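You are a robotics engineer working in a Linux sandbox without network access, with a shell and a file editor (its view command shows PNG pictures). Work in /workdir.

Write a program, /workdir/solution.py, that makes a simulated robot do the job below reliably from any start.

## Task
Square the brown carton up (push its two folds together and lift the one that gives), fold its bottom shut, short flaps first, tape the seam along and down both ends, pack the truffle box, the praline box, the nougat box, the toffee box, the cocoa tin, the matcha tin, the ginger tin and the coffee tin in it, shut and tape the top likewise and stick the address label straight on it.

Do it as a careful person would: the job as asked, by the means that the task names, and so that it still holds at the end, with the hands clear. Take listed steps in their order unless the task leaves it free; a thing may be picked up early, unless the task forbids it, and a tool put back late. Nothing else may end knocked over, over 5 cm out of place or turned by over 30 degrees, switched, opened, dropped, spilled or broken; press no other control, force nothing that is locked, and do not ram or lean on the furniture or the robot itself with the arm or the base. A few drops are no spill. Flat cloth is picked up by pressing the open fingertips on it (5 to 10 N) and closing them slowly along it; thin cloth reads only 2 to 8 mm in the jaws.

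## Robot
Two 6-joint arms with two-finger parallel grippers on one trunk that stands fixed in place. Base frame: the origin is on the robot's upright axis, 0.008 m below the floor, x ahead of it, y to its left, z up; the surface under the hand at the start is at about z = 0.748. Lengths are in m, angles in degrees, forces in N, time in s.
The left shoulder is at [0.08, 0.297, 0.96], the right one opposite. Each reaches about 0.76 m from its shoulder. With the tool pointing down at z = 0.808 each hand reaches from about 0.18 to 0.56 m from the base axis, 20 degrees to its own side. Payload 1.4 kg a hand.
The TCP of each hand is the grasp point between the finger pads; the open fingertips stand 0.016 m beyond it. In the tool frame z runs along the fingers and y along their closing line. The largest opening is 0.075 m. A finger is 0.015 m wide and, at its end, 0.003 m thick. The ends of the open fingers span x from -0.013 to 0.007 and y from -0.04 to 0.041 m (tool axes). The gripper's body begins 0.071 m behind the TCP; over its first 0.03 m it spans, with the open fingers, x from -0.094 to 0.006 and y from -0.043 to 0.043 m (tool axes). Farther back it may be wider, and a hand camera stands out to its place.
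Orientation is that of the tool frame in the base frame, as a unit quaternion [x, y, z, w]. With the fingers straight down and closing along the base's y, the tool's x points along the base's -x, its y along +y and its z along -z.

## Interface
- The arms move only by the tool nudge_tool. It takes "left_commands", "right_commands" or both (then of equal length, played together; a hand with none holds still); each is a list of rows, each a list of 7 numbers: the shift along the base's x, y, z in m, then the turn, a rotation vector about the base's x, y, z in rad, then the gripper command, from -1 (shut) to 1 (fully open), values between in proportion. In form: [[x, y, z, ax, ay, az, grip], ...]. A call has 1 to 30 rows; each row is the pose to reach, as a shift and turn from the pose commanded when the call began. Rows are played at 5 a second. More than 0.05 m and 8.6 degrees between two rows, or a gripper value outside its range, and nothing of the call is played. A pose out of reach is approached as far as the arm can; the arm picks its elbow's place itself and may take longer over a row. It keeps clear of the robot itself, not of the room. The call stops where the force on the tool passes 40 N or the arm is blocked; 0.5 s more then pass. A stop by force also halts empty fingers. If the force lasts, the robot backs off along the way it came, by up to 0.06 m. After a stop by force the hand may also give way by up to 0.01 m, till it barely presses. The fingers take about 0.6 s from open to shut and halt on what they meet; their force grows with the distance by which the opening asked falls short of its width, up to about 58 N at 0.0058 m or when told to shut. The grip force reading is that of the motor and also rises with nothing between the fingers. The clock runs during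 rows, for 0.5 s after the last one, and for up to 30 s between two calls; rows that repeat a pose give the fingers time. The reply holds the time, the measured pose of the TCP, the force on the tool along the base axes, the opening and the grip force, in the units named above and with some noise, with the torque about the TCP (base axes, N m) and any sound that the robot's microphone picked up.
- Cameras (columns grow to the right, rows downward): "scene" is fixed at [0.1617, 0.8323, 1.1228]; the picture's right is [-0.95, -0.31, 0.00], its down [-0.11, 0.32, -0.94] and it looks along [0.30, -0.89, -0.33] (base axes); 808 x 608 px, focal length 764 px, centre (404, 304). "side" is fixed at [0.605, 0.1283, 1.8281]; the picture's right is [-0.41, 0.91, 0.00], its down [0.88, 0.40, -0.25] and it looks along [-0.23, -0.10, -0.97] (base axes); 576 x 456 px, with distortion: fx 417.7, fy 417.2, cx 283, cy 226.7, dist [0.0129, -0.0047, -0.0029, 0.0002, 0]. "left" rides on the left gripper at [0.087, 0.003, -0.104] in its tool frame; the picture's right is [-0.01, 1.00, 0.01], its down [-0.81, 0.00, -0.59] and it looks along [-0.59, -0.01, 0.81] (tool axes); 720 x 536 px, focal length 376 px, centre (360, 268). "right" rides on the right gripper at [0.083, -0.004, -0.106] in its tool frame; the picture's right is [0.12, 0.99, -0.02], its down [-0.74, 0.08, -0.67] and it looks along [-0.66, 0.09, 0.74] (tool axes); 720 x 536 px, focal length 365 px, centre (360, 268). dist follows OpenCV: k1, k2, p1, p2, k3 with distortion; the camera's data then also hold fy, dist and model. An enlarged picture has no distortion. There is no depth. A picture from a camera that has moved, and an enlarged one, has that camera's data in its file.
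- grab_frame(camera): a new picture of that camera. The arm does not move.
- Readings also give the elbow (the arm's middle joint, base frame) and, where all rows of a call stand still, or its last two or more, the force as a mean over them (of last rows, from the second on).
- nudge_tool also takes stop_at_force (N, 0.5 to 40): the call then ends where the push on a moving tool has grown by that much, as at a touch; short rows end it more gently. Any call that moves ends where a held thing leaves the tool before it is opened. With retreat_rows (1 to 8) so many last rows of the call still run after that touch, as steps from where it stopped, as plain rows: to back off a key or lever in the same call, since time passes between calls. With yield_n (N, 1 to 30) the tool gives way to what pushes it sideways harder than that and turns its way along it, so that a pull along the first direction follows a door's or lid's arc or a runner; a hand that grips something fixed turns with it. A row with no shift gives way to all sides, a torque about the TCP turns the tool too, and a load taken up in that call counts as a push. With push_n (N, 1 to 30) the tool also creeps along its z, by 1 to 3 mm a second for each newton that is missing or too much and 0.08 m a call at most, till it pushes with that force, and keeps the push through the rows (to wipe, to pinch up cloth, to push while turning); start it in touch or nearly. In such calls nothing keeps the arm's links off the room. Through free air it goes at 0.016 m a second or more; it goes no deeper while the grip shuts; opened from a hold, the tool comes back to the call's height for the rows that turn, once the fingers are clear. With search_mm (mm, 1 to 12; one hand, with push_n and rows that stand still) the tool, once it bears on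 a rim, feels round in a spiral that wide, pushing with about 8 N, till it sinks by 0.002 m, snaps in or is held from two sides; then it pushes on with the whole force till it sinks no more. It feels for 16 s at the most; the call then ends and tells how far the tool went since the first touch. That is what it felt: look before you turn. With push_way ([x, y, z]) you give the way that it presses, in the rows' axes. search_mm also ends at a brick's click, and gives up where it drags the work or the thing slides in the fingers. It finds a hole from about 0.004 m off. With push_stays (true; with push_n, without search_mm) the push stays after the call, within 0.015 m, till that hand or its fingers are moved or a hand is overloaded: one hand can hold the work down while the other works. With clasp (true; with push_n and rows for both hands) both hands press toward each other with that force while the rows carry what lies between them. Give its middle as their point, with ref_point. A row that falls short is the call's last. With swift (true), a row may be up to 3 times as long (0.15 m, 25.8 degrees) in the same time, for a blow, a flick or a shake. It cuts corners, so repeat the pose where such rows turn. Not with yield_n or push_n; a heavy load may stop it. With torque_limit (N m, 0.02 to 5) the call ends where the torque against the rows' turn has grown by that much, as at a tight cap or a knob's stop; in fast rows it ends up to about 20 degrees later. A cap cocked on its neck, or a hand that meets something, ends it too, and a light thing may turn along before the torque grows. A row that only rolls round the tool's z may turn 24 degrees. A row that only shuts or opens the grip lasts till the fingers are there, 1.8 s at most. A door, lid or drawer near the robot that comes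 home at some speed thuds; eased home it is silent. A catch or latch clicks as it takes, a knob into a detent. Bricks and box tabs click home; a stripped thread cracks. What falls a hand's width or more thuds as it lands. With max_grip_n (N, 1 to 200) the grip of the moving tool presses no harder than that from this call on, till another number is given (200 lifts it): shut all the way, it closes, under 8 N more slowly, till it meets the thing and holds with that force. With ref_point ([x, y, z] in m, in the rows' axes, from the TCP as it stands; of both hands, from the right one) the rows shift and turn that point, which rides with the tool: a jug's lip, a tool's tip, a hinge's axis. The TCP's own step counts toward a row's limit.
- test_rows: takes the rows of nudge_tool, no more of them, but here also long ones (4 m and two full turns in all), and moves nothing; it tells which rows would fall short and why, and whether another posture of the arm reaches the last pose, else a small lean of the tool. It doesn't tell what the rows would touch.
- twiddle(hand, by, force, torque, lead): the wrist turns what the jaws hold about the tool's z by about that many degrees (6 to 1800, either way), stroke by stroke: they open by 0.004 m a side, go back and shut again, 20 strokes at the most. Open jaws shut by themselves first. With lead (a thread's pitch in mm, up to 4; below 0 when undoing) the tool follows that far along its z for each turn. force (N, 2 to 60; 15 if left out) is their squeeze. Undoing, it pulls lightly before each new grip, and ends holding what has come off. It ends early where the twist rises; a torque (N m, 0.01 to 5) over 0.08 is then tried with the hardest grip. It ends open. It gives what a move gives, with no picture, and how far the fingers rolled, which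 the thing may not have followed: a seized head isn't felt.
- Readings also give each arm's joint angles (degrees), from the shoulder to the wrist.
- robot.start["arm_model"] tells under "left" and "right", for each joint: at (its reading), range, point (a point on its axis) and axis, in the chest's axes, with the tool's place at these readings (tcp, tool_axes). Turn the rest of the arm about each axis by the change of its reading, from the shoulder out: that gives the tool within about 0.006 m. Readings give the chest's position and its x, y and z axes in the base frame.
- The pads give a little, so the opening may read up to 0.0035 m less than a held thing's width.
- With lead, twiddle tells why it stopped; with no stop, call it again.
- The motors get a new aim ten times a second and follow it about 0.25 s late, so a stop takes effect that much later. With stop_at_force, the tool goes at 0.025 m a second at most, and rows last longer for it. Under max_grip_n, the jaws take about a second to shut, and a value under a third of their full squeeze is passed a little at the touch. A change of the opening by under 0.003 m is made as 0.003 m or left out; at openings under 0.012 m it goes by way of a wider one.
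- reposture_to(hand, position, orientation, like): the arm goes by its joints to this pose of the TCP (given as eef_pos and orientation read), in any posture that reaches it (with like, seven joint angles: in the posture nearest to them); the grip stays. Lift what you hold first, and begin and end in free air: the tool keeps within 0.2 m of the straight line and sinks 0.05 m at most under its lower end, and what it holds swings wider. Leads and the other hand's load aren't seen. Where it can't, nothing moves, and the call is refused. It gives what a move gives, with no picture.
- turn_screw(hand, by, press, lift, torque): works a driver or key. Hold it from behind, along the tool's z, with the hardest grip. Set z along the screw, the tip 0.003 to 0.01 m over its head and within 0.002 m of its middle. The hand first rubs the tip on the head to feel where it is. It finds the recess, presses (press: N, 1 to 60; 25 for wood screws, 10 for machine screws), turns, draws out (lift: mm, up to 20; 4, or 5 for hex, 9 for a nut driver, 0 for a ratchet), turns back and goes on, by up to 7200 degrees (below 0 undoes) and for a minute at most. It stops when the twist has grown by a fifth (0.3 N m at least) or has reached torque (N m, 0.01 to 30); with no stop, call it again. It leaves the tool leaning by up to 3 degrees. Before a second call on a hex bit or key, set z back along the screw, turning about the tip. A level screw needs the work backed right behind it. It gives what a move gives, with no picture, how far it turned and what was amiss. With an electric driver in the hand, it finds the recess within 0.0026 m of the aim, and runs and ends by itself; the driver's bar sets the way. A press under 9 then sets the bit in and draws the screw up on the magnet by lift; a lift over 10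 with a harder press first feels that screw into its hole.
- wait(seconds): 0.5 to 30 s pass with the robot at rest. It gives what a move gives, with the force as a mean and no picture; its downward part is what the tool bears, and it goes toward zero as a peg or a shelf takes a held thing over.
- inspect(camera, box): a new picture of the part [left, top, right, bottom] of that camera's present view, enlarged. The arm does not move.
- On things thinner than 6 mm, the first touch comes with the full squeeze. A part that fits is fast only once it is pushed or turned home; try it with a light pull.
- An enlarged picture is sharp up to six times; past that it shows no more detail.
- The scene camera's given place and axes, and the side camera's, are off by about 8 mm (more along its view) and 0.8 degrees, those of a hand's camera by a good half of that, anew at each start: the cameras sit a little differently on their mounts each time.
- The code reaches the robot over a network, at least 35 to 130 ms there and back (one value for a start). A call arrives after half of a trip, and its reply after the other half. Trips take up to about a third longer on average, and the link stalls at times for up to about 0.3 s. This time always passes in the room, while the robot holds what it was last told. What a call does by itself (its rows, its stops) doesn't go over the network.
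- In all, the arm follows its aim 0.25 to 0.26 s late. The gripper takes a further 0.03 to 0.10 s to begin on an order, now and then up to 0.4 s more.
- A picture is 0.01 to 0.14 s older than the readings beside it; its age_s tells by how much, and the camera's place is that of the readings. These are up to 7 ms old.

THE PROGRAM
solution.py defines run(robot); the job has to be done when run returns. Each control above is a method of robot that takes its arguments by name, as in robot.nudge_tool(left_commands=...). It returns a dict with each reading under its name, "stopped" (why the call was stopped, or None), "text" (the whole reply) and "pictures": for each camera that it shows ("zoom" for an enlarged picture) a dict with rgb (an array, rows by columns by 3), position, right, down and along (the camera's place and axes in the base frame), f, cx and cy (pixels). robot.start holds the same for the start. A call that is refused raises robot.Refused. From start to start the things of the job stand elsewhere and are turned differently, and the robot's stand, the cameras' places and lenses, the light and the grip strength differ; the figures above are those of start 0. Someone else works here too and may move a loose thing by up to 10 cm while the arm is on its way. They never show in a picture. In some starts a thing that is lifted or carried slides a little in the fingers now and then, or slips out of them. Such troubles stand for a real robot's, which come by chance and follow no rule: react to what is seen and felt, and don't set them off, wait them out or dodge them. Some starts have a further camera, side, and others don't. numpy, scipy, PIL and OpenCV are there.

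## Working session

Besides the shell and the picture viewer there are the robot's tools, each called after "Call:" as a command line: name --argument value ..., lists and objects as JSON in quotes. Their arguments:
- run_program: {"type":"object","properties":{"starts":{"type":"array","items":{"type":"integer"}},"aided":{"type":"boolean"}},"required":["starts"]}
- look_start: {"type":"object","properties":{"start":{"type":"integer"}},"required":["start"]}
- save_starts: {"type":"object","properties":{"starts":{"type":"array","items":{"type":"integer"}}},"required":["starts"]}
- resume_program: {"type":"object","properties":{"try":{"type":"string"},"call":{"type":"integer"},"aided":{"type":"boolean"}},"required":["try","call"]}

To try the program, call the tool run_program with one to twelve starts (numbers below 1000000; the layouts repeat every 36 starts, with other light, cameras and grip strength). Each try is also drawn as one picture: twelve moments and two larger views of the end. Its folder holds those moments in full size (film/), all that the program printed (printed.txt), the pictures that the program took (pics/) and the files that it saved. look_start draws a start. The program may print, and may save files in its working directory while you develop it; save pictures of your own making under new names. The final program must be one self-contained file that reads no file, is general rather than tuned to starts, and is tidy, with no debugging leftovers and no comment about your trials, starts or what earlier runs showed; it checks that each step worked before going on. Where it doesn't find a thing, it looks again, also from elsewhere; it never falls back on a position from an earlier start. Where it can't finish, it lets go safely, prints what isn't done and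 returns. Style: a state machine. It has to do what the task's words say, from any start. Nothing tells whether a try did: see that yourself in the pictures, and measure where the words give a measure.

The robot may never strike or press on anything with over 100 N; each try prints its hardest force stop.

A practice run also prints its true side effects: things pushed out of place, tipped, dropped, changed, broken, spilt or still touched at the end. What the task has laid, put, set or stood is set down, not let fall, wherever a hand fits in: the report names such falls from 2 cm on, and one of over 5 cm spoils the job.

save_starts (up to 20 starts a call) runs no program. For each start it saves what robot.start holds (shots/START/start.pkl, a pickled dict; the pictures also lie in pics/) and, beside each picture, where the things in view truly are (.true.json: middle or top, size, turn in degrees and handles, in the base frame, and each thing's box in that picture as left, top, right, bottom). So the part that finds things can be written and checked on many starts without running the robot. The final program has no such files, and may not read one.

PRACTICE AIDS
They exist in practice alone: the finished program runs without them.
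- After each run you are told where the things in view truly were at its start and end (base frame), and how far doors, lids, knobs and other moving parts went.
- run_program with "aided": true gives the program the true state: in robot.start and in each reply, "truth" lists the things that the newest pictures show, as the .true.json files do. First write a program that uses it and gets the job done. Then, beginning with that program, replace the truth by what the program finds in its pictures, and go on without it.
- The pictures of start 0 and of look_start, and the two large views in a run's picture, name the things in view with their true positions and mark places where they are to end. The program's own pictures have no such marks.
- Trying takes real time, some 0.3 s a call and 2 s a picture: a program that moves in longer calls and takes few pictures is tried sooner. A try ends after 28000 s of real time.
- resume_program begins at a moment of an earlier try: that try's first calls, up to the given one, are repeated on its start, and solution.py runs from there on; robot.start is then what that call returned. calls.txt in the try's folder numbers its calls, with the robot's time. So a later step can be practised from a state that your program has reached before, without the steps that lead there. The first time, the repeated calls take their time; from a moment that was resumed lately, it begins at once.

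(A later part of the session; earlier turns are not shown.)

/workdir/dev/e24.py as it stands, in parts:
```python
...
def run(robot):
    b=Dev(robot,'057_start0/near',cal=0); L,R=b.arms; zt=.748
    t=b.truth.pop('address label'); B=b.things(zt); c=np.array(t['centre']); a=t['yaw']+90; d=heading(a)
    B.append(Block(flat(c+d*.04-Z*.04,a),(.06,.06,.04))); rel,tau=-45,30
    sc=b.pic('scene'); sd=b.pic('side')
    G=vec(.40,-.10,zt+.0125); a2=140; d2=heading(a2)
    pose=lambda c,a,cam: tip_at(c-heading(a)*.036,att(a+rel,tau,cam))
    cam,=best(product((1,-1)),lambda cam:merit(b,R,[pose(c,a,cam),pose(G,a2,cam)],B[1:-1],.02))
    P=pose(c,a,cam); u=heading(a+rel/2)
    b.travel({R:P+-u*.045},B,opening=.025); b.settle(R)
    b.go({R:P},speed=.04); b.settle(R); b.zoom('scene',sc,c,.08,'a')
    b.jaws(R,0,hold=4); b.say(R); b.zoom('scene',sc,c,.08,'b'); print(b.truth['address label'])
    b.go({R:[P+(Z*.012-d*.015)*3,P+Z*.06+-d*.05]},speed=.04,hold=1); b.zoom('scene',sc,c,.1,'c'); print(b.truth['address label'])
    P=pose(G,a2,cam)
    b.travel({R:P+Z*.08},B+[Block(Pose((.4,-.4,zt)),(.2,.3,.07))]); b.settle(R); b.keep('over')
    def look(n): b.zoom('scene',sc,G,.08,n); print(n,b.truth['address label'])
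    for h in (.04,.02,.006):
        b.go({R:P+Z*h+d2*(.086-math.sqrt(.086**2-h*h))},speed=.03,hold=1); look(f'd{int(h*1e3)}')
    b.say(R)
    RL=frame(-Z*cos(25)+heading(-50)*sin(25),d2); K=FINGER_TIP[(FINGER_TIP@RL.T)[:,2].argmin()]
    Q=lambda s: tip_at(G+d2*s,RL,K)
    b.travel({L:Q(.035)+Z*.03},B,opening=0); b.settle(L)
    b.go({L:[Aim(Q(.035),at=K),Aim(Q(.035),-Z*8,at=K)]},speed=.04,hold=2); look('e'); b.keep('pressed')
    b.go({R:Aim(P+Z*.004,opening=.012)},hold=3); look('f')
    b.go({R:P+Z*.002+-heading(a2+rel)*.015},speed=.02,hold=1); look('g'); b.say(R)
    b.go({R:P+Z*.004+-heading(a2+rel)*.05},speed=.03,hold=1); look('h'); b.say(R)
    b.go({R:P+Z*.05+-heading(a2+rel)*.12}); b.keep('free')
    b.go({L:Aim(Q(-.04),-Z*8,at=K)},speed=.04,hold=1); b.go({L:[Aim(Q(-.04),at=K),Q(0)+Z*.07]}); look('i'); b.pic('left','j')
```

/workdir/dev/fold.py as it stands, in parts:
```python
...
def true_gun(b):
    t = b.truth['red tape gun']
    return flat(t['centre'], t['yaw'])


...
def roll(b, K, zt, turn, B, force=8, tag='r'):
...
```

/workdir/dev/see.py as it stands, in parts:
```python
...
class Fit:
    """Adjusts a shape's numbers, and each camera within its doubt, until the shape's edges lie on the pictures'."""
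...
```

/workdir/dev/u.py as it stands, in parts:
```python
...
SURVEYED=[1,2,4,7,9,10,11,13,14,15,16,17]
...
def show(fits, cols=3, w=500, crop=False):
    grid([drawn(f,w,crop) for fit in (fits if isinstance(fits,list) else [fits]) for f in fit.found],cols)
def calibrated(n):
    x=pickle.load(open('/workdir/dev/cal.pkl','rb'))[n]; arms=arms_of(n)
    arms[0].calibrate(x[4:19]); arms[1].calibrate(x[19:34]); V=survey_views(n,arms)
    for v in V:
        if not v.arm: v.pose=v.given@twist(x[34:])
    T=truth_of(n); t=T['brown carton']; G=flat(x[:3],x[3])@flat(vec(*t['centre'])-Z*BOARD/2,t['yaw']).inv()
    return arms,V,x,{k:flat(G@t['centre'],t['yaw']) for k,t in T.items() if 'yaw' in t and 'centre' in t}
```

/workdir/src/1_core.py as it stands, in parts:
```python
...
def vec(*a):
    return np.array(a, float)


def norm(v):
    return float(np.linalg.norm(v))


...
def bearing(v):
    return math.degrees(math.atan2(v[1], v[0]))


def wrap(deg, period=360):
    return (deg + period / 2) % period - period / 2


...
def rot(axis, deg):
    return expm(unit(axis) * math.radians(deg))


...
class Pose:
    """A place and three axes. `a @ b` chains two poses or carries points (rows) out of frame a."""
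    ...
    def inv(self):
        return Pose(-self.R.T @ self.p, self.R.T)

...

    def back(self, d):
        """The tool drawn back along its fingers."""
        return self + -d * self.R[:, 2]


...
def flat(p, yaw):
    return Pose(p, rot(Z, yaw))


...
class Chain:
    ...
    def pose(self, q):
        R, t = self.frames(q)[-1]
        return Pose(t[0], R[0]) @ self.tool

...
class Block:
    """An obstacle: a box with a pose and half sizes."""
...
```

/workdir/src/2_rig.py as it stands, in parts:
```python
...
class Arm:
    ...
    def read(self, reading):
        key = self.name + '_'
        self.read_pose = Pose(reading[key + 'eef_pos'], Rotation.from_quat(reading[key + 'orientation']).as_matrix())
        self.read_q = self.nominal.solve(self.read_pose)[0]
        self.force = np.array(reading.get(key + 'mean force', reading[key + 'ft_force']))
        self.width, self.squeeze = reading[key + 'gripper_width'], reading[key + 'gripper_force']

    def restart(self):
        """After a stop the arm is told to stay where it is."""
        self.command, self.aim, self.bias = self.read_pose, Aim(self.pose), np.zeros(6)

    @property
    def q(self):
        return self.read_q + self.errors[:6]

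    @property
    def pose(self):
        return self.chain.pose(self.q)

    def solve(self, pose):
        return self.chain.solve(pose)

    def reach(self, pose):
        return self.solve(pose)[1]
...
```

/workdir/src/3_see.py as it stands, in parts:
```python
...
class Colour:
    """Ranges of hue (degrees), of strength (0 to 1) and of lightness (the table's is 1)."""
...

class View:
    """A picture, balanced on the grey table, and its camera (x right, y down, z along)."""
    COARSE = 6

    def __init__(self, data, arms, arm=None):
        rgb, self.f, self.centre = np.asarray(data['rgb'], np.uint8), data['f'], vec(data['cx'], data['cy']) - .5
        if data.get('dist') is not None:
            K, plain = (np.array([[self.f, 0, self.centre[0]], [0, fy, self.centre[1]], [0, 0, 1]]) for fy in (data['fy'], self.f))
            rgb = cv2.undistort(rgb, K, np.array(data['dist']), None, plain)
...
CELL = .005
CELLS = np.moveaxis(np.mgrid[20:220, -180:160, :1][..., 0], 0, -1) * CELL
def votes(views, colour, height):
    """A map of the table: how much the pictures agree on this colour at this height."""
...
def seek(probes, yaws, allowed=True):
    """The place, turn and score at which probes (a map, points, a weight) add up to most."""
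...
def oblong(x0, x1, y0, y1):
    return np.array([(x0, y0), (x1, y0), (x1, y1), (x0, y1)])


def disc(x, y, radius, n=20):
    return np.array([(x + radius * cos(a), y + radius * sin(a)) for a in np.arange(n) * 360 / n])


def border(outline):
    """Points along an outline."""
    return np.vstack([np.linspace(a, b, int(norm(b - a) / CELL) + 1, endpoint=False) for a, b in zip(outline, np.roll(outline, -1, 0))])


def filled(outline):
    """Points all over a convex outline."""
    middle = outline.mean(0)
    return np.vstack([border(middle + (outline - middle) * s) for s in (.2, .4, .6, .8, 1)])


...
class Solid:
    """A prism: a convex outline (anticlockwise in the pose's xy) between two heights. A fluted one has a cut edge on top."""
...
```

View /tmp/g.png

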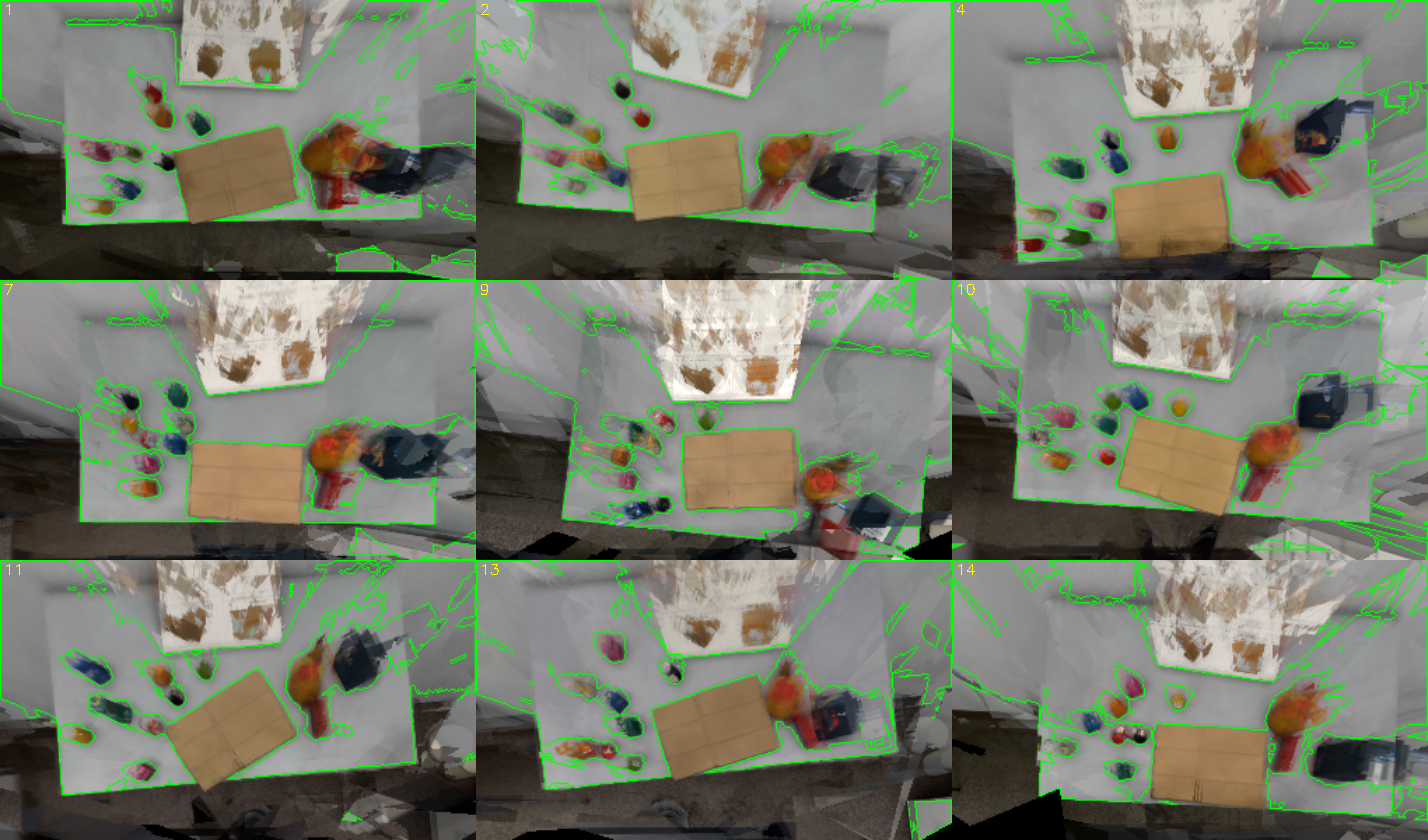

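```bash
cd /workdir/dev; cat > /tmp/a.py <<'E'
from u import *
GREY=Colour(None,(-1,.13),(.62,1.25)); CREAM=Colour(None,(-1,.25),(1.15,9)); DARK=Colour(None,light=(-1,.55))
RED=Colour((-8,16),(.55,2)); ROLL=Colour((24,44),(.58,2)); WHITE=Colour(None,(-1,.15),(1.1,9)); NAVY=Colour((195,235),(.15,2),(-1,.8))
F=[]
for n in SURVEYED:
    arms,V,x,T=calibrated(n); zt=x[2]; t0=time.time()
    d=votes(V,DARK,zt); line=lambda a,b: np.linspace(a,b,int(norm(np.subtract(b,a))/CELL))
    o=[]
    for s in (1,-1):
        p,yaw,sc=seek([(d,line((-.01,0),(-.01,-s*.9)),1),(d,line((.01,0),(.01,-s*.9)),-1),(d,line((0,s*.01),(.25,s*.01)),.5),(d,line((0,-s*.01),(.25,-s*.01)),-.5)],range(-10,11))
        o.append((p,yaw,sc))
    c=votes(V,CREAM,zt); g=votes(V,GREY,zt); m=c-g
    p,yaw,sc=seek([(m,filled(oblong(.01,.04,-.2,.2)),1),(m,line((-.012,-.22),(-.012,.22)),-.5),(m,np.vstack([line((.01,s*.245),(.01,s*.27)) for s in (1,-1)]),-.3)],range(-30,31,2))
    def card(x):
        return [Solid(flat(vec(x[0],x[1],zt),x[2])@Pose((0,0,0),rot(Y,-x[3])),oblong(0,x[4],-x[5],x[5]),0,.001,CREAM)]
    f=Fit(card,[*p[:2],yaw,55,.32,.215],[.02,.02,3,10,.05,.02],V,step=25)
    print(n,'table',o[0][0][:2],o[0][1],'%.2f'%o[0][2],o[1][1],'%.2f w %.3f'%(o[1][2],norm(o[0][0]-o[1][0])),'card',p[:2],yaw,'%.2f'%sc,f.x,'%.2f'%f.share,'t%.1f'%(time.time()-t0))
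    G=T['red tape gun']
    def gun(x):
        P=flat(vec(x[0],x[1],zt),x[2])
        return [Solid(P,disc(.038,.009,x[3],28),x[4],x[5],ROLL),Solid(P,disc(.038,.009,x[6],28),x[5],x[5]+.0005,RED),Solid(P,oblong(x[7],x[8],-.0165-x[9],-.0165+x[9]),x[10],x[11],RED),Solid(P,oblong(.08,.154,-.064,-.02),0,.056),Solid(P,oblong(-.045,0,-.04,.01),0,.004)]
    f=Fit(gun,[*G.p[:2],bearing(G.R[:,0]),.054,.004,.054,.038,-.1535,-.024,.011,.01,.045],[.01,.01,3]+[.005]*9,V,(12,8,5,4,3))
    print('     gun',(f.x[:2]-G.p[:2])*1e3,'%.1f'%(f.x[2]-bearing(G.R[:,0])),np.round(f.x[3:]*1e3,1),'%.2f'%f.share)
    if n==4: f.found=sorted(f.found,key=lambda k:-len(k[1]))[:6]; show(f,3,450,True)
E
./q < /tmp/a.py
```

```text
1 table [0.295 0.565] 1 2.28 1 1.86 w 0.900 card [ 0.795 -0.055] -4 1.55 [ 0.786 -0.051 -2.475 59.927  0.301  0.209] 0.59 t1.4
     gun [-0.084  1.68 ] 0.9 [  53.6    1.6   52.1   37.4 -150.2  -22.7    9.6   12.    43.1] 0.80
2 table [0.37  0.655] -5 2.25 -4 1.65 w 1.033 card [0.8  0.05] -14 2.63 [  0.798   0.035 -14.225  58.528   0.279   0.21 ] 0.66 t1.3
     gun [-3.469  0.025] 0.4 [  53.5    1.2   50.8   37.2 -150.9  -22.9   10.2   13.3   42. ] 0.77
4 table [0.155 0.565] 3 1.48 4 1.09 w 1.277 card [ 0.695 -0.05 ] 4 2.59 [ 0.693 -0.056  4.807 59.678  0.301  0.21 ] 0.75 t1.5
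     gun [-3.243 -1.498] 0.9 [  53.4    1.8   52.2   37.2 -149.5  -22.     9.2   13.6   44.2] 0.86
7 table [0.235 0.51 ] 0 2.15 -1 1.50 w 0.845 card [ 0.71  -0.155] 6 2.96 [ 0.711 -0.153  6.826 59.654  0.3    0.21 ] 0.79 t1.4
     gun [-0.207  1.144] 1.5 [  53.6    3.4   52.3   37.3 -149.9  -21.9    9.8   13.3   42.5] 0.83
9 table [0.245 0.49 ] -6 1.63 -7 1.18 w 1.273 card [ 0.665 -0.12 ] 0 2.92 [ 0.668 -0.118  0.634 59.887  0.302  0.21 ] 0.75 t1.4
     gun [-4.215  0.894] 2.0 [  54.2    4.5   53.7   37.5 -152.8  -23.8   10.4   15.    45.1] 0.75
10 table [0.315 0.585] -4 2.38 -4 1.66 w 0.922 card [0.77  0.015] -8 2.21 [ 0.774  0.017 -8.707 59.153  0.301  0.211] 0.49 t1.4
     gun [1.729 1.146] 0.8 [  53.6    4.    52.4   37.4 -150.1  -22.6    9.4   13.5   43.4] 0.76
11 table [0.255 0.58 ] 5 2.32 5 1.78 w 1.280 card [0.785 0.01 ] 6 2.20 [ 0.783  0.005  5.156 59.311  0.306  0.211] 0.56 t1.6
     gun [0.031 0.1  ] 0.7 [  52.8    0.1   51.1   37.1 -149.3  -21.6    9.3   12.4   42.1] 0.75
13 table [0.27  0.555] 6 2.40 6 2.07 w 1.277 card [ 0.77  -0.085] 4 2.08 [ 0.766 -0.106  5.636 59.866  0.301  0.211] 0.64 t1.4
     gun [-2.065  0.109] 0.9 [  53.5    3.1   51.4   37.3 -150.3  -22.3    9.5   12.2   42.2] 0.84
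14 table [0.25  0.495] -3 1.76 -3 1.46 w 0.981 card [ 0.7   -0.115] -10 2.73 [ 0.693 -0.146 -8.199 60.443  0.3    0.21 ] 0.84 t1.4
     gun [-3.407  1.727] 0.2 [  53.2    1.4   51.7   37.  -149.6  -22.     9.5   12.3   41.6] 0.82
15 table [0.27 0.53] 7 2.32 6 1.73 w 1.268 card [ 0.82  -0.115] 8 2.42 [ 0.816 -0.122  9.019 59.302  0.302  0.211] 0.84 t1.4
     gun [-3.105 -2.161] 0.6 [  53.8    2.4   50.9   37.4 -150.5  -22.6    9.    11.2   42.6] 0.84
16 table [0.24  0.645] 1 1.73 0 1.69 w 1.275 card [0.73 0.11] 0 2.67 [ 0.735  0.105  0.535 59.702  0.276  0.21 ] 0.66 t1.5
     gun [ 0.318 -0.182] 0.3 [  54.3    3.3   51.6   37.4 -150.8  -22.     9.6   10.7   43.7] 0.73
17 table [0.2  0.69] 6 2.10 6 1.72 w 0.910 card [0.745 0.185] 4 2.28 [ 0.746  0.156  5.33  60.315  0.276  0.21 ] 0.65 t1.5
     gun [-3.791 -0.857] 0.2 [  53.2    0.1   51.3   37.1 -150.5  -22.6    9.7   12.9   42.4] 0.81
```

```bash
cd /workdir/runs; ls | head -16 | tr '\n' ' '; for r in 005 006 007 008 009 010; do echo "== $r"; sed -n '/^def run/,$p' ${r}_start0/solution.py | cut -c1-170 | grep -v "b.pic\|b.keep" | head -24; grep -a -v "^#" ${r}_start0/printed.txt | cut -c1-130 | tail -4; done 2>&1 | head -150
```

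```text
002_start1 004_start1 005_start0 006_start0 007_start0 008_start0 009_start0 010_start0 011_start0 012_start0 013_start6 014_start6 015_start6 016_start0 017_start0 018_start0 == 005
def run(robot):
    b=Bot(robot); t0=time.time()
    zt=.748; x=.387
    RL=rot(X,-22)@DOWN; RR=rot(X,22)@DOWN
    b.go(left=[tip((x,.178,.88),RL,-1)],right=[tip((x,-.255,.88),RR,-1)])
    b.go(left=[tip((x,.178,.77),RL)],right=[tip((x,-.255,.77),RR)],hold=1)
    for z in (.76,.752,.746,.74,.734):
        b.go(left=[tip((x,.178,z),RL)],right=[tip((x,-.255,z),RR)],hold=2)
    z=.742
    for d in (.012,.024,.032,.04):
        b.go(left=[tip((x,.178-d*.6,z),RL)],right=[tip((x,-.255+d,z),RR)],hold=2,step=.005)
    for i,a in enumerate((10,20,35,50,70,90)):
        a0=[0,10,20,35,50,70][i]
        b.go(right=[tip((x,-.07-.147*math.cos(math.radians(t)),zt+.147*math.sin(math.radians(t))),RR) for t in np.linspace(a0,a,5)[1:]],hold=2,step=.01)
    print('real',time.time()-t0,'sim',b.t)
  TRUTH 90 C [0.385, 0.059, 0.792] yaw -91.0 tilt 22; left wall 2; right wall 2; left bottom flap 0; left top flap 0; back wall 17
  TRUTH  C [0.385, 0.059, 0.792] yaw -91.0 tilt 22; left wall 2; right wall 2; left bottom flap 0; left top flap 0; back wall 178
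KEEP sq call 29
real 43.226725578308105 sim 32.5
== 006
def run(robot):
    b=resume(robot,'/workdir/runs/005_start0/keep_push.pkl')
    print(list(robot.start))
    zt=.748; x=.387
    RL=rot(X,-22)@DOWN; RR=rot(X,22)@DOWN
    pl=tip((x,.157,.747),RL)[0]; pr=tip((x,-.232,.748),RR)[0]
    for F in (8,14,20,25,30,34,37):
        b.go(left=[loaded(b.L,pl,RL,(0,-F,-2))],right=[loaded(b.Rh,pr,RR,(0,F,0))],hold=4,step=.005,turn=2)
        stiff(b.L); stiff(b.Rh)
        if b.truth['brown carton left wall']['now']>10: break
   dq [0. 0. 0. 0. 0. 0.] tau [ 0.25  0.12  0.22  0.14 -0.17  0.02] K [ 2.4864e+08  1.1950e+08  2.1893e+08  1.3514e+08 -1.7136e+08
   dq [0. 0. 0. 0. 0. 0.] tau [ 0.29  0.47  0.52  0.22 -0.16  0.06] K [ 2.9434e+08  4.6616e+08  5.1751e+08  2.1609e+08 -1.5650e+08
  TRUTH 37 C [0.384, 0.044, 0.749] yaw -90.0 tilt 0; right wall 2; left wall 2; left bottom flap 0; back wall 178; right bottom fl
  TRUTH  C [0.384, 0.044, 0.749] yaw -90.0 tilt 0; right wall 2; left wall 2; left bottom flap 0; back wall 178; right bottom flap
== 007
def run(robot):
    b=Bot(robot)
    sc=robot.start['pictures']['scene']
    P=vec(.30,.36,.95); d=P-sc['position']; d[2]=0; d=unit(d)
    az=math.degrees(math.atan2(d[1],d[0]))
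    b.go(right=[(vec(.3,-.3,.96),DOWN,1)])
    b.zoom('scene',sc,vec(.387,.16,.752),.035,'fold')
    b.go(left=[(P,down(az),-1)],hold=3)
    b.zoom('scene',sc,P+vec(0,0,.05),.085,'front_shut')
    b.go(left=[(P,down(az),1)],hold=3)
    b.zoom('scene',sc,P+vec(0,0,.05),.085,'front_open')
    b.zoom('scene',sc,P+vec(0,0,.0),.04,'tips')
    b.go(left=[(P,down(az+90),1)],hold=3)
    b.zoom('scene',sc,P+vec(0,0,.06),.10,'side')
    b.zoom('scene',sc,P+vec(0,0,.0),.04,'tips_side')
== 008
def run(robot):
    b=resume(robot,'/workdir/runs/005_start0/keep_push.pkl')
    x=.387
    RL=rot(X,-24)@DOWN; RR=rot(X,24)@DOWN
    zl,zr=.7622,.7632
    for hl,hr in ((.0015,.004),(.0015,.006),(.0015,.008),(.0015,.0095),(.003,.008),(.003,.006)):
        pl=vec(x,.170,zl+hl); pr=vec(x,-.245,zr+hr)
        b.go(left=[(pl,RL)],right=[(pr,RR)],hold=1,say=False)
        cl,cr=pl.copy(),pr.copy()
        for i in range(3):
            cl[2]+=pl[2]-b.L.p[2]; cr[2]+=pr[2]-b.Rh.p[2]
            b.go(left=[(cl,RL)],right=[(cr,RR)],hold=1,say=False)
        print('heights',hl,hr,b.L.p[2]-zl,b.Rh.p[2]-zr)
        cl[1]=.162; cr[1]=-.238
        b.go(left=[(cl,RL)],right=[(cr,RR)],hold=1,step=.003,say=False)
        for F in (4,12,24):
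            b.go(left=[loaded(b.L,cl,RL,(0,-F,0))],right=[loaded(b.Rh,cr,RR,(0,F,0))],hold=3,step=.005,turn=2,say=F>4)
        if b.truth['brown carton left wall']['now']>5: break
  TRUTH  C [0.386, 0.042, 0.751] yaw -90.0 tilt 1; left wall 2; right wall 2; back wall 178; left bottom flap 0
heights 0.003 0.006 0.0030999999999999917 0.006000000000000005
  TRUTH  C [0.385, 0.042, 0.75] yaw -90.0 tilt 0; left wall 2; right wall 2; left top flap 0; back wall 178
  TRUTH  C [0.385, 0.042, 0.75] yaw -90.0 tilt 0; left wall 2; right wall 2; left top flap 0; back wall 178
== 009
def run(robot):
    b=resume(robot,'/workdir/runs/005_start0/keep_push.pkl')
    x=.387
    RL=rot(X,-24)@DOWN; RR=rot(X,24)@DOWN
    zl,zr=.7622,.7632
    hl,hr=.0015,.0085
    pl=vec(x,.170,zl+hl); pr=vec(x,-.245,zr+hr)
    b.go(left=[(pl,RL)],right=[(pr,RR)],hold=1,say=False)
    cl,cr=pl.copy(),pr.copy()
    for i in range(3):
        cl[2]+=pl[2]-b.L.p[2]; cr[2]+=pr[2]-b.Rh.p[2]
        b.go(left=[(cl,RL)],right=[(cr,RR)],hold=1,say=False)
    print('heights',hl,hr,b.L.p[2]-zl,b.Rh.p[2]-zr)
    cl[1]=.162; cr[1]=-.238
    b.go(left=[(cl,RL)],right=[(cr,RR)],hold=1,step=.003,say=False)
    b.go(left=[loaded(b.L,cl,RL,(0,-6,0))],right=[loaded(b.Rh,cr,RR,(0,6,0))],hold=1,step=.005,turn=2)
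    cr[2]+=.025
    for F in (6,9,12,15,18,21,24,27):
        b.go(left=[loaded(b.L,cl,RL,(0,-F,0))],right=[loaded(b.Rh,cr,RR,(0,F,0))],hold=3,step=.005,turn=2)
        if b.truth['brown carton left wall']['now']>25: break
  TRUTH 21 C [0.389, 0.041, 0.749] yaw -89.0 tilt 0; left wall 13; right wall 14; left bottom flap 0; right bottom flap -0; back w
  TRUTH 24 C [0.389, 0.041, 0.749] yaw -90.0 tilt 0; left wall 14; right wall 14; left bottom flap 0; right bottom flap -0; back w
  TRUTH 27 C [0.39, 0.041, 0.749] yaw -90.0 tilt 0; left wall 15; right wall 15; left bottom flap 0; right bottom flap -0; back wa
  TRUTH  C [0.39, 0.041, 0.749] yaw -90.0 tilt 0; left wall 15; right wall 15; left bottom flap 0; right bottom flap -0; back wall
== 010
def run(robot):
    b=resume(robot,'/workdir/runs/009_start0/keep_touch.pkl')
    x=.387; zt=.748
    RL=rot(X,-24)@DOWN; RR=rot(X,24)@DOWN
    cl=b.L.p+vec(0,-.001,0); cr=b.Rh.p.copy()
    def arc(a): return cr+vec(0,.16*(math.cos(.035)-math.cos(math.radians(a))),.16*(math.sin(math.radians(a))-.035))
    b.go(left=[loaded(b.L,cl,RL,(0,-16,0))],right=[loaded(b.Rh,cr,RR,(0,16,0))],step=.01,turn=3,say=False)
    for a,F in ((15,16),(30,6),(45,4),(60,3),(75,2),(90,1.5)):
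        R2=rot(X,-24-10*min(1,max(0,a-30)/45))@DOWN
        c2=tip(cl+RL@vec(-.003,0,.016),R2)[0]
        b.go(left=[loaded(b.L,c2,R2,(0,-F,0))],right=[loaded(b.Rh,arc(a)-vec(0,0,.01*max(0,a-45)/45),RR,(0,F,0))],hold=1,step=.008,turn=2,say=a>50)
    p=b.Rh.p.copy()
    for over in (0,.03,.06):
        b.go(right=[(p+vec(0,over+.005,-.01),RR)],step=.008,hold=2)
        b.go(right=[(p+vec(0,-.10,-.01),RR)],step=.008,hold=5,say=False)
  TRUTH over C [0.391, 0.04, 0.75] yaw -90.0 tilt 0; left wall 34; back wall 146; left bottom flap 0; back bottom flap 0; left top
  TRUTH released C [0.391, 0.04, 0.751] yaw -90.0 tilt 1; left wall 34; back wall 146; left bottom flap 0; right wall 34; left top
  TRUTH over C [0.391, 0.04, 0.751] yaw -90.0 tilt 1; left wall 34; back wall 146; left bottom flap 0; left top flap 0; back botto
  TRUTH released C [0.391, 0.04, 0.751] yaw -90.0 tilt 1; left wall 34; back wall 146; left bottom flap 0; left top flap 0; right 
```

```bash
cd /workdir
python3 - <<'E'
s=open('src/3_see.py').read()
s=s[:s.index("\n\nBROWN = ")]
s=s.replace('''class View:''','''BROWN, RED, AMBER = Colour((23, 47), (.22, .72)), Colour((-8, 16), (.55, 2)), Colour((24, 44), (.58, 2))
NAVY, DARK = Colour((195, 235), (.12, 2), (-1, .8)), Colour(light=(-1, .55))
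WHITE, CREAM = Colour(None, (-1, .15), (1.1, 9)), Colour(None, (-1, .3), (1.1, 9))


class View:''')
s=s.replace('''def border(outline):
    """Points along an outline."""
    return np.vstack([np.linspace(a, b, int(norm(b - a) / CELL) + 1, endpoint=False) for a, b in zip(outline, np.roll(outline, -1, 0))])
''','''def line(a, b):
    return np.linspace(a, b, int(math.dist(a, b) / CELL) + 1, endpoint=False)


def border(outline):
    """Points along an outline."""
    return np.vstack([line(a, b) for a, b in zip(outline, np.roll(outline, -1, 0))])
''')
open('src/3_see.py','w').write(s)
s=open('src/1_core.py').read()
s=s.replace('''    def back(self, d):''','''    @property
    def yaw(self):
        return bearing(self.R[:, 0])

    def back(self, d):''')
open('src/1_core.py','w').write(s)
E
cat > src/4_things.py <<'E'


# ---------------------------------------------------------------- the things on the table

class Table:
    """The table top, with its frame at the near left corner."""
    WIDTH = 1.275

    def __init__(self, views, height):
        dark, w = votes(views, DARK, height), self.WIDTH
        edges = [np.vstack([line((-d, 0), (-d, -w)), line((0, d), (.25, d)), line((0, -w - d), (.25, -w - d))]) for d in (.01, -.01)]
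        place, yaw, self.score = seek([(dark, edges[0], 1), (dark, edges[1], -1)], range(-15, 16))
        self.z, self.pose = height, flat(place + Z * height, yaw)

    def inside(self, points):
        """How far points lie within the edges."""
        x, y, _ = np.moveaxis(self.pose.inv() @ points, -1, 0)
        return np.minimum(x, np.minimum(-y, y + self.WIDTH))

    def blocks(self):
        return [Block(self.pose @ Pose((.4, -self.WIDTH / 2, -.1)), (.41, self.WIDTH / 2 + .01, .1))]


class Thing:
    """Something that stands upright, with its frame at its foot."""
    SURE, TURN = .8, 4

    def __init__(self, name):
        self.name, self.pose = name, None

    def find(self, views, height, allowed):
        """Seek it all over the allowed part of the table."""
        place, yaw, score = seek(self.probes(lambda colour, z: votes(views, colour, height + z)), self.YAWS, allowed)
        return score > self.SURE and self.refine(views, flat(place + Z * height, yaw))

    def refine(self, views, guess):
        """Measure it near a guess. Tells whether it is there."""
        fit = Fit(lambda x: self.solids(flat(x[:3], x[3])), [*guess.p, guess.yaw], (.01, .01, .0015, self.TURN), views, step=6)
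        there = fit.share > .33 and fit.count > 12
        if there:
            self.pose = flat(fit.x[:3], fit.x[3])
        return there


class Good(Thing):
    """A box or tin to be packed."""
    HALF, HEIGHT = .0232, .0365

    def __init__(self, name, colour):
        super().__init__(name)
        self.colour, self.packed = colour, False


class Box(Good):
    YAWS, TURN = range(0, 90, 10), 15
    OUTLINE = oblong(-.023, .023, -.023, .023)

    def probes(self, votes_at):
        top = votes_at(self.colour, self.HEIGHT - .004)
        return [(votes_at(self.colour, .015), filled(self.OUTLINE * .7), .7), (top, border(self.OUTLINE * .8), .5),
                (top, border(self.OUTLINE * 1.35), -.5), (top, disc(0, 0, .05), -.3)]

    def solids(self, pose):
        return [Solid(pose, self.OUTLINE, 0, .036, self.colour)]

    def blocks(self):
        return [Block(self.pose + Z * .018, (.023, .023, .018))]


class Tin(Good):
    YAWS, TURN = (0,), .01

    def probes(self, votes_at):
        lid, body = votes_at(CREAM, self.HEIGHT), votes_at(self.colour, self.HEIGHT - .007)
        return [(lid, filled(disc(0, 0, .012)), .6), (lid, disc(0, 0, .028), -.4), (body, disc(0, 0, .021), .7),
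                (votes_at(self.colour, .012), disc(0, 0, .01), .3), (body, disc(0, 0, .045), -.7)]

    def solids(self, pose):
        return [Solid(pose, disc(0, 0, .0233), 0, .037, self.colour), Solid(pose, disc(0, 0, .018, 16), .037, .0372, CREAM)]

    def blocks(self):
        return [Block(flat(self.pose.p + Z * .0185, yaw), (.0215, .0125, .0185)) for yaw in (0, 60, 120)]


def all_goods():
    return [Box('truffle box', Colour((148, 188), (.33, 2))), Box('praline box', Colour((200, 235), (.4, 2))),
            Box('nougat box', Colour((315, 357), (.3, .8))), Box('toffee box', Colour((16, 37), (.6, 2))),
            Tin('cocoa tin', RED), Tin('matcha tin', Colour((62, 105), (.38, 2))),
            Tin('ginger tin', Colour((32, 54), (.55, 2))), Tin('coffee tin', Colour(light=(-1, .36)))]


class Gun(Thing):
    """The tape gun, lying on its side: x runs from the handle to the nose."""
    YAWS = range(-180, 180, 5)
    ROLLER, ROLLER_RADIUS, BALANCE, WEIGHT = vec(.1422, -.052, .03), .0115, vec(.015, 0, .029), 4.4
    HANDLE, ROLL, HUB = oblong(-.153, -.024, -.0272, -.0078), disc(.036, .0095, .0537, 28), disc(.036, .0095, .0373, 24)
    BALLS = np.array([(*p, .029, .028) for p in disc(.038, .009, .028, 8)]
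                     + [(.1422, -.052, z, .0115) for z in (.012, .029, .044)]
                     + [(x, y, z, r) for x, y, r in ((.122, -.036, .012), (.1, -.04, .014)) for z in (.014, .041)]
                     + [(x, -.0175, .027, .014) for x in np.linspace(-.141, -.03, 6)])

    def probes(self, votes_at):
        red, amber, handle = votes_at(RED, .052), votes_at(AMBER, .045), votes_at(RED, .03)
        return [(red, filled(disc(.036, .0095, .03)), .5), (amber, disc(.036, .0095, .047), .5),
                (handle, line((-.145, -.0175), (-.03, -.0175)), .7)]

    def solids(self, pose):
        return [Solid(pose, self.ROLL, .003, .052, AMBER), Solid(pose, self.HUB, .052, .0525, RED),
                Solid(pose, self.HANDLE, .0125, .043, RED), Solid(pose, oblong(.08, .154, -.064, -.02), 0, .056)]

    def blocks(self):
        return [Block(self.pose @ flat((.036, .0095, .027), yaw), (.05, .029, .027)) for yaw in (0, 60, 120)] + [
            Block(self.pose @ Pose((.118, -.04, .027)), (.036, .024, .027)),
            Block(self.pose @ Pose((-.085, -.0175, .022)), (.069, .011, .022))]


class Feeder(Thing):
    """The label feeder. Its frame lies under the middle of the label, x away from the label's free end."""
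    YAWS, HEIGHT = range(-180, 180, 5), .075

    def probes(self, votes_at):
        white, navy = votes_at(WHITE, self.HEIGHT), votes_at(NAVY, self.HEIGHT - .005)
        rim = [line((0, .047), (.075, .047)), line((.075, .047), (.075, -.047)), line((.075, -.047), (0, -.047))]
        return [(white, filled(oblong(-.045, .025, -.028, .028)), .6), (white, border(oblong(-.06, .04, -.042, .042)), -.4),
                (navy, np.vstack(rim), .6)]

    def solids(self, pose):
        return [Solid(pose, oblong(-.05, .031, -.0325, .0325), self.HEIGHT, self.HEIGHT + .0003, WHITE),
                Solid(pose, oblong(-.025, .092, -.06, .06), 0, self.HEIGHT - .002, DARK)]

    def blocks(self):
        return [Block(self.pose @ Pose((.033, 0, .037)), (.059, .06, .037))]


class Card(Thing):
    """The instruction card that leans behind the work, with its frame in the middle of its lower edge."""
    YAWS, SURE = range(-40, 41, 2), .5

    def probes(self, votes_at):
        cream = votes_at(CREAM, 0)
        ends = [line((.01, side * .235), (.01, side * .26)) for side in (1, -1)]
        return [(cream, filled(oblong(.01, .04, -.21, .21)), 1), (cream, line((-.012, -.22), (-.012, .22)), -.5),
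                (cream, np.vstack(ends), -.3)]

    def solids(self, pose):
        return [Solid(pose @ Pose(R=rot(Y, -60)), oblong(0, .3, -.21, .21), 0, .001, CREAM)]

    def blocks(self):
        return [Block(self.pose @ Pose(R=rot(Y, -60)) @ Pose((.15, 0, -.08)), (.155, .215, .082))]
E
cat > dev/t9.py <<'E'
from u import *
import u
log=[]
_seek,_Fit=seek,Fit
def sk(*a):
    r=_seek(*a); log.append(r[2]); return r
class F(_Fit):
    def __init__(s,*a,**k): super().__init__(*a,**k); log.append(s)
u.seek,u.Fit=sk,F
lay={}; fits={}
for n in SURVEYED:
    arms,V,x,T=calibrated(n); zt=x[2]; t0=time.time(); tb=Table(V,zt); ok=tb.inside(CELLS)>-.03
    T['gun']=T['red tape gun']; T['feeder']=T['address label']@flat((0,0,0),90); o=[]; lay[n]=dict(table=(tb.pose.p,tb.pose.yaw),carton=x[:4])
    for th in all_goods()+[Gun('gun'),Feeder('feeder'),Card('card')]:
        log.clear(); r=th.find(V,zt,ok); s='%s %.1f/%.1f'%(th.name[:3],log[0],log[1].share if len(log)>1 else 0)
        if not r: s+=' MISSED'
        else:
            fits[n,th.name]=log[1]; lay[n][th.name]=(th.pose.p,th.pose.yaw)
            if th.name in T: s+=' %.0f'%(1e3*norm((th.pose.p-T[th.name].p)[:2]))+('' if 'tin' in th.name else ',%.0f'%wrap(th.pose.yaw-T[th.name].yaw,90 if 'box' in th.name else 360))
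        o.append(s)
    print(n,'%.1fs tab %.1f'%(time.time()-t0,tb.score),'|'.join(o))
pickle.dump(lay,open('layouts.pkl','wb'))
Fs=[fits[n,'feeder'] for n in (1,4,9,13) if (n,'feeder') in fits]
for f in Fs: f.found=sorted(f.found,key=lambda k:-len(k[1]))[:3]
show(Fs,4,350,True)
E
cd dev; python3 t9.py
```

```text
Traceback (most recent call last):
  File "/workdir/dev/t9.py", line 12, in <module>
    arms,V,x,T=calibrated(n); zt=x[2]; t0=time.time(); tb=Table(V,zt); ok=tb.inside(CELLS)>-.03
               ~~~~~~~~~~^^^
  File "/workdir/dev/u.py", line 38, in calibrated
    T=truth_of(n); t=T['brown carton']; G=flat(x[:3],x[3])@flat(vec(*t['centre'])-Z*BOARD/2,t['yaw']).inv()
                                                                                    ^^^^^
NameError: name 'BOARD' is not defined
```

```bash
cd /workdir/runs; for r in 011 012; do echo "== $r"; sed -n '/^def run/,$p' ${r}_start0/solution.py | cut -c1-220 | head -24; grep -a "TRUTH" ${r}_start0/printed.txt | grep -a -o "TRUTH [^ ]* C [^;]*;\|left wall [0-9]*" | paste - - | tail -12; done 2>&1 | head -80
```

```text
== 011
def run(robot):
    b=resume(robot,'/workdir/runs/010_start0/keep_sq.pkl')
    RR=rot(X,24)@DOWN
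    p=b.Rh.p.copy()
    b.pic('side','s0')
    b.go(left=[(vec(.387,.19,.80),None),(vec(.36,.36,.92),rot(X,-20)@DOWN)],say=False)
    b.pic('scene','s1'); b.show()
    def arc(a,r=.152): return p+vec(0,-.16*math.cos(math.radians(a)),r*math.sin(math.radians(a))-.16)
    b.go(right=[(arc(a),RR) for a in (95,100,105,110,115,120,125)],step=.008,hold=2)
    b.pic('scene','o1'); b.show('over')
    b.keep('over')
    for a in (110,100,90,80):
        b.go(right=[(arc(a,.16),RR)],step=.008,hold=2)
        b.pic('scene',f'o{a}'); b.show(a)
    b.go(right=[(arc(80,.2),RR)],step=.008,hold=5)
    b.pic('scene','r1'); b.show('rel')
    b.call('wait',seconds=20)
    b.pic('scene','r2'); b.show('later')
TRUTH  C [0.393, 0.095, 0.749] yaw -89.0 tilt 0;	TRUTH over C [0.393, 0.095, 0.749] yaw -89.0 tilt 0;
TRUTH 110 C [0.393, 0.095, 0.749] yaw -89.0 tilt 0;	TRUTH 100 C [0.393, 0.095, 0.749] yaw -89.0 tilt 0;
TRUTH 90 C [0.393, 0.095, 0.749] yaw -89.0 tilt 0;	TRUTH 80 C [0.393, 0.095, 0.749] yaw -89.0 tilt 0;
TRUTH rel C [0.393, 0.095, 0.749] yaw -89.0 tilt 0;	TRUTH later C [0.393, 0.095, 0.749] yaw -89.0 tilt 0;
== 012
def run(robot):
    b=Bot(robot); zt=.748
    sc=robot.start['pictures']['scene']; sd=robot.start['pictures']['side']
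    G=rot(Z,-11); c=vec(.37,-.36,zt+.029); gr=gun_grasp(30)
    p,R=c+G@gr[0],G@gr[1]
    b.go(right=[(vec(.29,-.36,.93),down(-11,15),1),(p-R[:,2]*.08,R)],left=[tip((.39,.11,.85),down(0),-1)],say=False)
    b.pic('right','g0')
    b.go(right=[(p,R)],left=[tip((.39,.11,.742),down(0))],hold=2,step=.015)
    b.go(right=[(p,R,-1)],hold=4)
    b.pic('right','g1')
    b.go(right=[(p+Z*.12,R)],hold=4,step=.015)
    b.pic('right','g2'); b.pic('scene','g3'); print(b.last.get('red tape gun'))
    b.keep('held')
    t=-rot(Z,20)@X
    P=vec(.50,-.10,zt+.012+.0115)
    b.go(right=[gun_at(P+Z*.10,t,-70,gr),gun_at(P+Z*.05,t,-20,gr)],hold=2,step=.02,turn=4)
    b.pic('scene','g4'); b.pic('right','g5'); print(b.last.get('red tape gun'), np.degrees(b.Rh.q))
    b.keep('over')
    for dz in (.02,.01,0,-.01,-.02):
        b.go(right=[gun_at(P+Z*dz,t,-20,gr)],hold=3,step=.005)
    b.zoom('scene',sc,P+t*.05,.09,'z0')
    b.keep('touch')
    for s in (.04,.10):
        b.go(right=[gun_at(P-Z*.02+t*s,t,-20,gr)],hold=3,step=.005)
```

```bash
cd /workdir/runs; for r in 016 019; do echo "== $r"; sed -n '/^def run/,$p' ${r}_start0/solution.py | cut -c1-220 | head -22; grep -a "TRUTH" ${r}_start0/printed.txt | sed -E 's/^ *TRUTH ([^ ]*) C ([^;]*);.*(left wall [0-9]*).*/\1 \2 \3/' | cut -c1-80 | head -14; done 2>&1 | head -70; grep -a "  T " 020_start0/printed.txt | cut -c1-120
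```

```text
== 016
def run(robot):
    b=resume(robot,'/workdir/runs/010_start0/keep_sq.pkl')
    x=.387; zt=.748; k=vec(-.003,0,.016)
    tl=b.L.p+b.L.R@k; tr=b.Rh.p+b.Rh.R@k; print(tl,tr)
    RR=rot(X,24)@DOWN; RL=rot(X,-58)@DOWN
    zl=tl[2]-.0015
    b.go(left=[tip(vec(x,tl[1],zl+.05),rot(X,-40)@DOWN)],right=[tip(vec(x,tr[1]+.004,zl+.15),RR)],step=.008,turn=3)
    b.go(left=[tip(vec(x,tl[1],zl+.05),RL)],step=.008,turn=3,hold=1)
    b.pic('scene','a'); b.show()
    def at(a):
        d=math.radians(a-90); s=.14
        return tip(vec(x,tl[1]-.05*math.tan(d)-.23-.007/math.cos(d)+s*math.sin(d),zl+s*math.cos(d)),RR)
    b.go(right=[at(90)],step=.008,hold=1); b.pic('scene','b'); b.show()
    b.keep('pre')
    for top in (110,120,130):
        b.go(right=[at(a) for a in range(90,top+1,5)],step=.008,hold=2,say=False); b.pic('scene',f'o{top}'); b.show(top)
        b.go(right=[at(a) for a in range(top,55,-5)],step=.008,hold=3,say=False); b.pic('scene',f'r{top}'); b.show('rel')
        b.go(right=[at(a) for a in range(60,90,5)],step=.008,say=False)
 [0.391, 0.042, 0.749] yaw -89.0 tilt 0 left wall 93
 [0.391, 0.042, 0.749] yaw -89.0 tilt 0 left wall 93
110 [0.391, 0.042, 0.749] yaw -89.0 tilt 0 left wall 102
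rel [0.391, 0.042, 0.749] yaw -89.0 tilt 0 left wall 78
120 [0.392, 0.03, 0.749] yaw -89.0 tilt 0 left wall 114
rel [0.392, 0.03, 0.749] yaw -89.0 tilt 0 left wall 86
130 [0.39, -0.008, 0.751] yaw -90.0 tilt 1 left wall 132
rel [0.389, -0.011, 0.749] yaw -90.0 tilt 0 left wall 94
== 019
def run(robot):
    k=pickle.load(open('/workdir/runs/016_start0/keep_pre.pkl','rb'))
    b=Bot(robot,k['model']); b.n=55; b.L.grip=b.Rh.grip=-1; zt=.748
    w=.1185
    def poses(c,psi,gap=0,F=0):
        d=rot(Y,psi)@X; o={}
        for h,n in ((b.L,-Y),(b.Rh,Y)):
            p,R=clasp_pose(c,n,d,w+gap)
            o[h.name]=loaded(h,p,R,n*F+Z*(.45 if F else 0),g=1)
        return o
    def go(ps,**k): b.go(left=[p['left'] for p in ps],right=[p['right'] for p in ps],**k)
    b.go(left=[(b.L.p+vec(0,.06,.10),None)],right=[(b.Rh.p+vec(0,-.06,.02),None)],say=False)
    b.pic('scene'); brief(b,'C','lw','rw')
    c=(np.array(b.truth['brown carton left wall']['centre'])+b.truth['brown carton right wall']['centre'])/2
    go([poses(c+Z*.08,50,.05),poses(c,40,.03),poses(c,40,.01)],hold=1,step=.02)
    b.pic('scene','a'); brief(b,'C','lw','rw')
    go([poses(c,40,0),poses(c,40,0,9)],hold=2,step=.008,turn=2)
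    b.pic('scene','b'); brief(b,'C','lw','rw')
    def at(th): 
        return vec(.389-.03*th/90,.02-.025*th/90,zt+.02+.13*math.sin(math.radians(th))+.083*math.cos(math.radians(th)))
    for ths in ((0,15,30,45),(60,75,90)):
        go([poses(at(t),40+t,0,9) for t in ths],hold=1,step=.015,turn=4)
  T  Bbf=0 Bw=104 C@0.389,0.013,0.749 lw=76@0.389,0.110,0.829 rbf=-0 rtf=-0 rw=76@0.390,-0.123,0.828
  T 125 C@0.391,-0.013,0.751 lbf=-0 ltf=1 lw=116 rbf=-0 rtf=-0 rw=116
  T rel C@0.389,-0.011,0.749 lbf=-0 ltf=1 lw=88 rbf=-0 rtf=-0 rw=88
  T 140 C@0.390,-0.022,0.755 lbf=-0 ltf=1 lw=128 rbf=-0 rtf=-0 rw=128
  T rel C@0.385,-0.010,0.749 lbf=-0 ltf=1 lw=88 rbf=-0 rtf=-0 rw=88
```

```bash
cd /workdir/dev; cat e15.py e17.py e18.py e20.py e22.py | cut -c1-200
```

```text
def run(robot):
    b=Dev(robot,'041_start0/right'); L,R=b.arms; zt=.748
    B=b.things(zt)
    b.pic('side','a'); b.brief('C',tag='free'); C=true_carton(b,zt); C.folds.update(right=70,left=60)
    for arm,side in ((R,'right'),(R,'left')):
        squeeze(b,arm,C,side,B); C.folds[side]=85
        b.travel({arm:Pose((.27,-.36,.97),DOWN)},B+C.blocks())
        b.pic('side',side); b.brief('C',tag='rest'); folds=C.folds; C=true_carton(b,zt); C.folds=folds
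        b.keep(side)

def run(robot):
    b=Dev(robot,'047_start0/back',cal=0); L,R=b.arms; zt=.748
    B=b.things(zt)
    b.pic('side','a'); b.brief('C',tag='free'); C=true_carton(b,zt); C.folds.update(right=95,left=95,front=48,back=21)
    for arm,side,start in ((L,'back',21),):
        way=press_edge(b,arm,C,side,B,deep=-.003,start=start,shift=.001,force=10,cams=(1,))
        arm.bias*=0; b.go({arm:[way[-1].pose+Z*.09]},speed=.04); C.folds[side]=47
        b.travel({arm:Pose((.26,.3,.99),DOWN)},B+C.blocks())
        b.pic('side',side); b.brief('C',tag='rest'); folds=C.folds; C=true_carton(b,zt); C.folds=folds
        b.keep(side)
    o=best(product((1,-1),range(-60,61,10),(-.08,)),lambda *o:merit(b,L,[a.pose for a in hold_way(C,*o)],B+C.blocks(['front','back']),.075)-abs(o[1])/300)
    way=hold_way(C,*o)
    b.travel({L:way[0].pose},B+C.blocks(),opening=.075); b.settle(L)
    for a in way[1:]:
        b.go({L:a},speed=.04,hold=2); b.say(L); b.pic('side',f'p{b.n}'); b.brief('C')
    for f in (14,18):
        b.go({L:Aim(a.pose,-Z*f,None,a.at)},hold=2); b.say(L); b.pic('side',f'p{b.n}'); b.brief('C')
    b.pic('scene','scene'); b.brief('C'); b.keep('shut')

def run(robot):
    b=Dev(robot); L,R=b.arms
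    B=[Block(Pose((.5,0,.75)),(.4,.7,.1))]
    park={L:Pose((.2,.62,.97),rot(Z,60)@DOWN),R:Pose((.2,-.62,.97),rot(Z,-60)@DOWN)}
    rng=np.random.default_rng(1); out=[]
    for arm in (R,L):
        b.travel({b.other(arm):park[b.other(arm)]},B)
        b.travel({arm:arm.chain.pose(np.radians([0,0,90,0,90,0]))},B)
        s=1 if arm is R else -1
        lim=arm.chain.limits
        Q=rng.uniform(lim[:,0]+.1,lim[:,1]-.1,(20000,6)); Q[:,0]=s*np.radians(rng.uniform(-40,125,len(Q))); Q[:,1]=np.radians(rng.uniform(-60,80,len(Q))); Q[:,2]=np.radians(rng.uniform(30,170,len(Q)))
        g=Space(arm.chain,arm.hand(.075),[]).gaps(Q)
        n=0
        for q in Q[(g>-.06)&(g<.05)]:
            P=arm.chain.pose(q)
            if P.p[2]<.75 or P.p[0]<.12 or norm(arm.solve(P)[0]-q)>.01: continue
            qs=np.linspace(arm.q,q,30)[1:]
            rows=[[*map(float,p.p-arm.command.p),*map(float,rotvec(p.R@arm.command.R.T)),1.] for p in map(arm.chain.pose,qs)]
            try: t=robot.test_rows(**{arm.name+'_commands':rows})['text']
            except robot.Refused as e: t='REF '+str(e)
            out.append((arm.name,qs,t)); n+=1
            if n>=(260 if arm is R else 100): break
    pickle.dump(out,open('rows.pkl','wb'))

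def run(robot):
    b=Dev(robot,'050_start0/ready',cal=0); L,R=b.arms; zt=.748
    sd=b.pic('side','a'); C=true_carton(b,zt); C.folds.update(right=95,left=95,front=48,back=41)
    B=b.things(zt); g=gun_grasp(True); at=g.inv()@ROLLER
    shut(b,C,B)
    b.pic('side','b'); b.brief('C'); folds=C.folds; C=true_carton(b,zt); C.folds=folds; b.keep('shut'); known=set(b.truth)
    t=-C.pose.R[:,0]; W=tape_way(C)
    p,phi,n=W[0]; b.go({R:Aim(gun_on(p-n*.006,t,phi)@g,at=at)},speed=.04); b.settle(R)
    for i,(p,phi,n) in enumerate(W[:11]):
        b.go({R:Aim(gun_on(p,t,phi)@g,n*(4+3*abs(n[2])),at=at)},speed=.03,hold=2)
        print(i,b.n,*local(C,R))
        if i%2==0:
            b.zoom('side',sd,p,.08,f'p{i}'); b.brief('C'); print('   gun',np.array(b.truth['red tape gun']['centre'])-(R.pose@g.inv()).p,[b.truth[k] for k in set(b.truth)-known if 'flap' not in k])
        if i in (0,6): b.keep(f'w{i}')
    b.pic('left','l'); b.pic('scene','s'); b.keep('top')

def run(robot):
    b=Dev(robot,'055_start0/laid',cal=0); L,R=b.arms; zt=.748
    C=true_carton(b,zt); B=b.things(zt)
    spot=flat((.539,-.328,zt+GUN_HEIGHT),70)+vec(-.03,-.08,0); B+=gun_blocks(spot)
    K=C.pose+-Z*WALL/2
    K=roll(b,K,zt,-90,B); b.keep('lying')
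    K=roll(b,K,zt,-90,B,tag='s'); b.keep('flipped')
```

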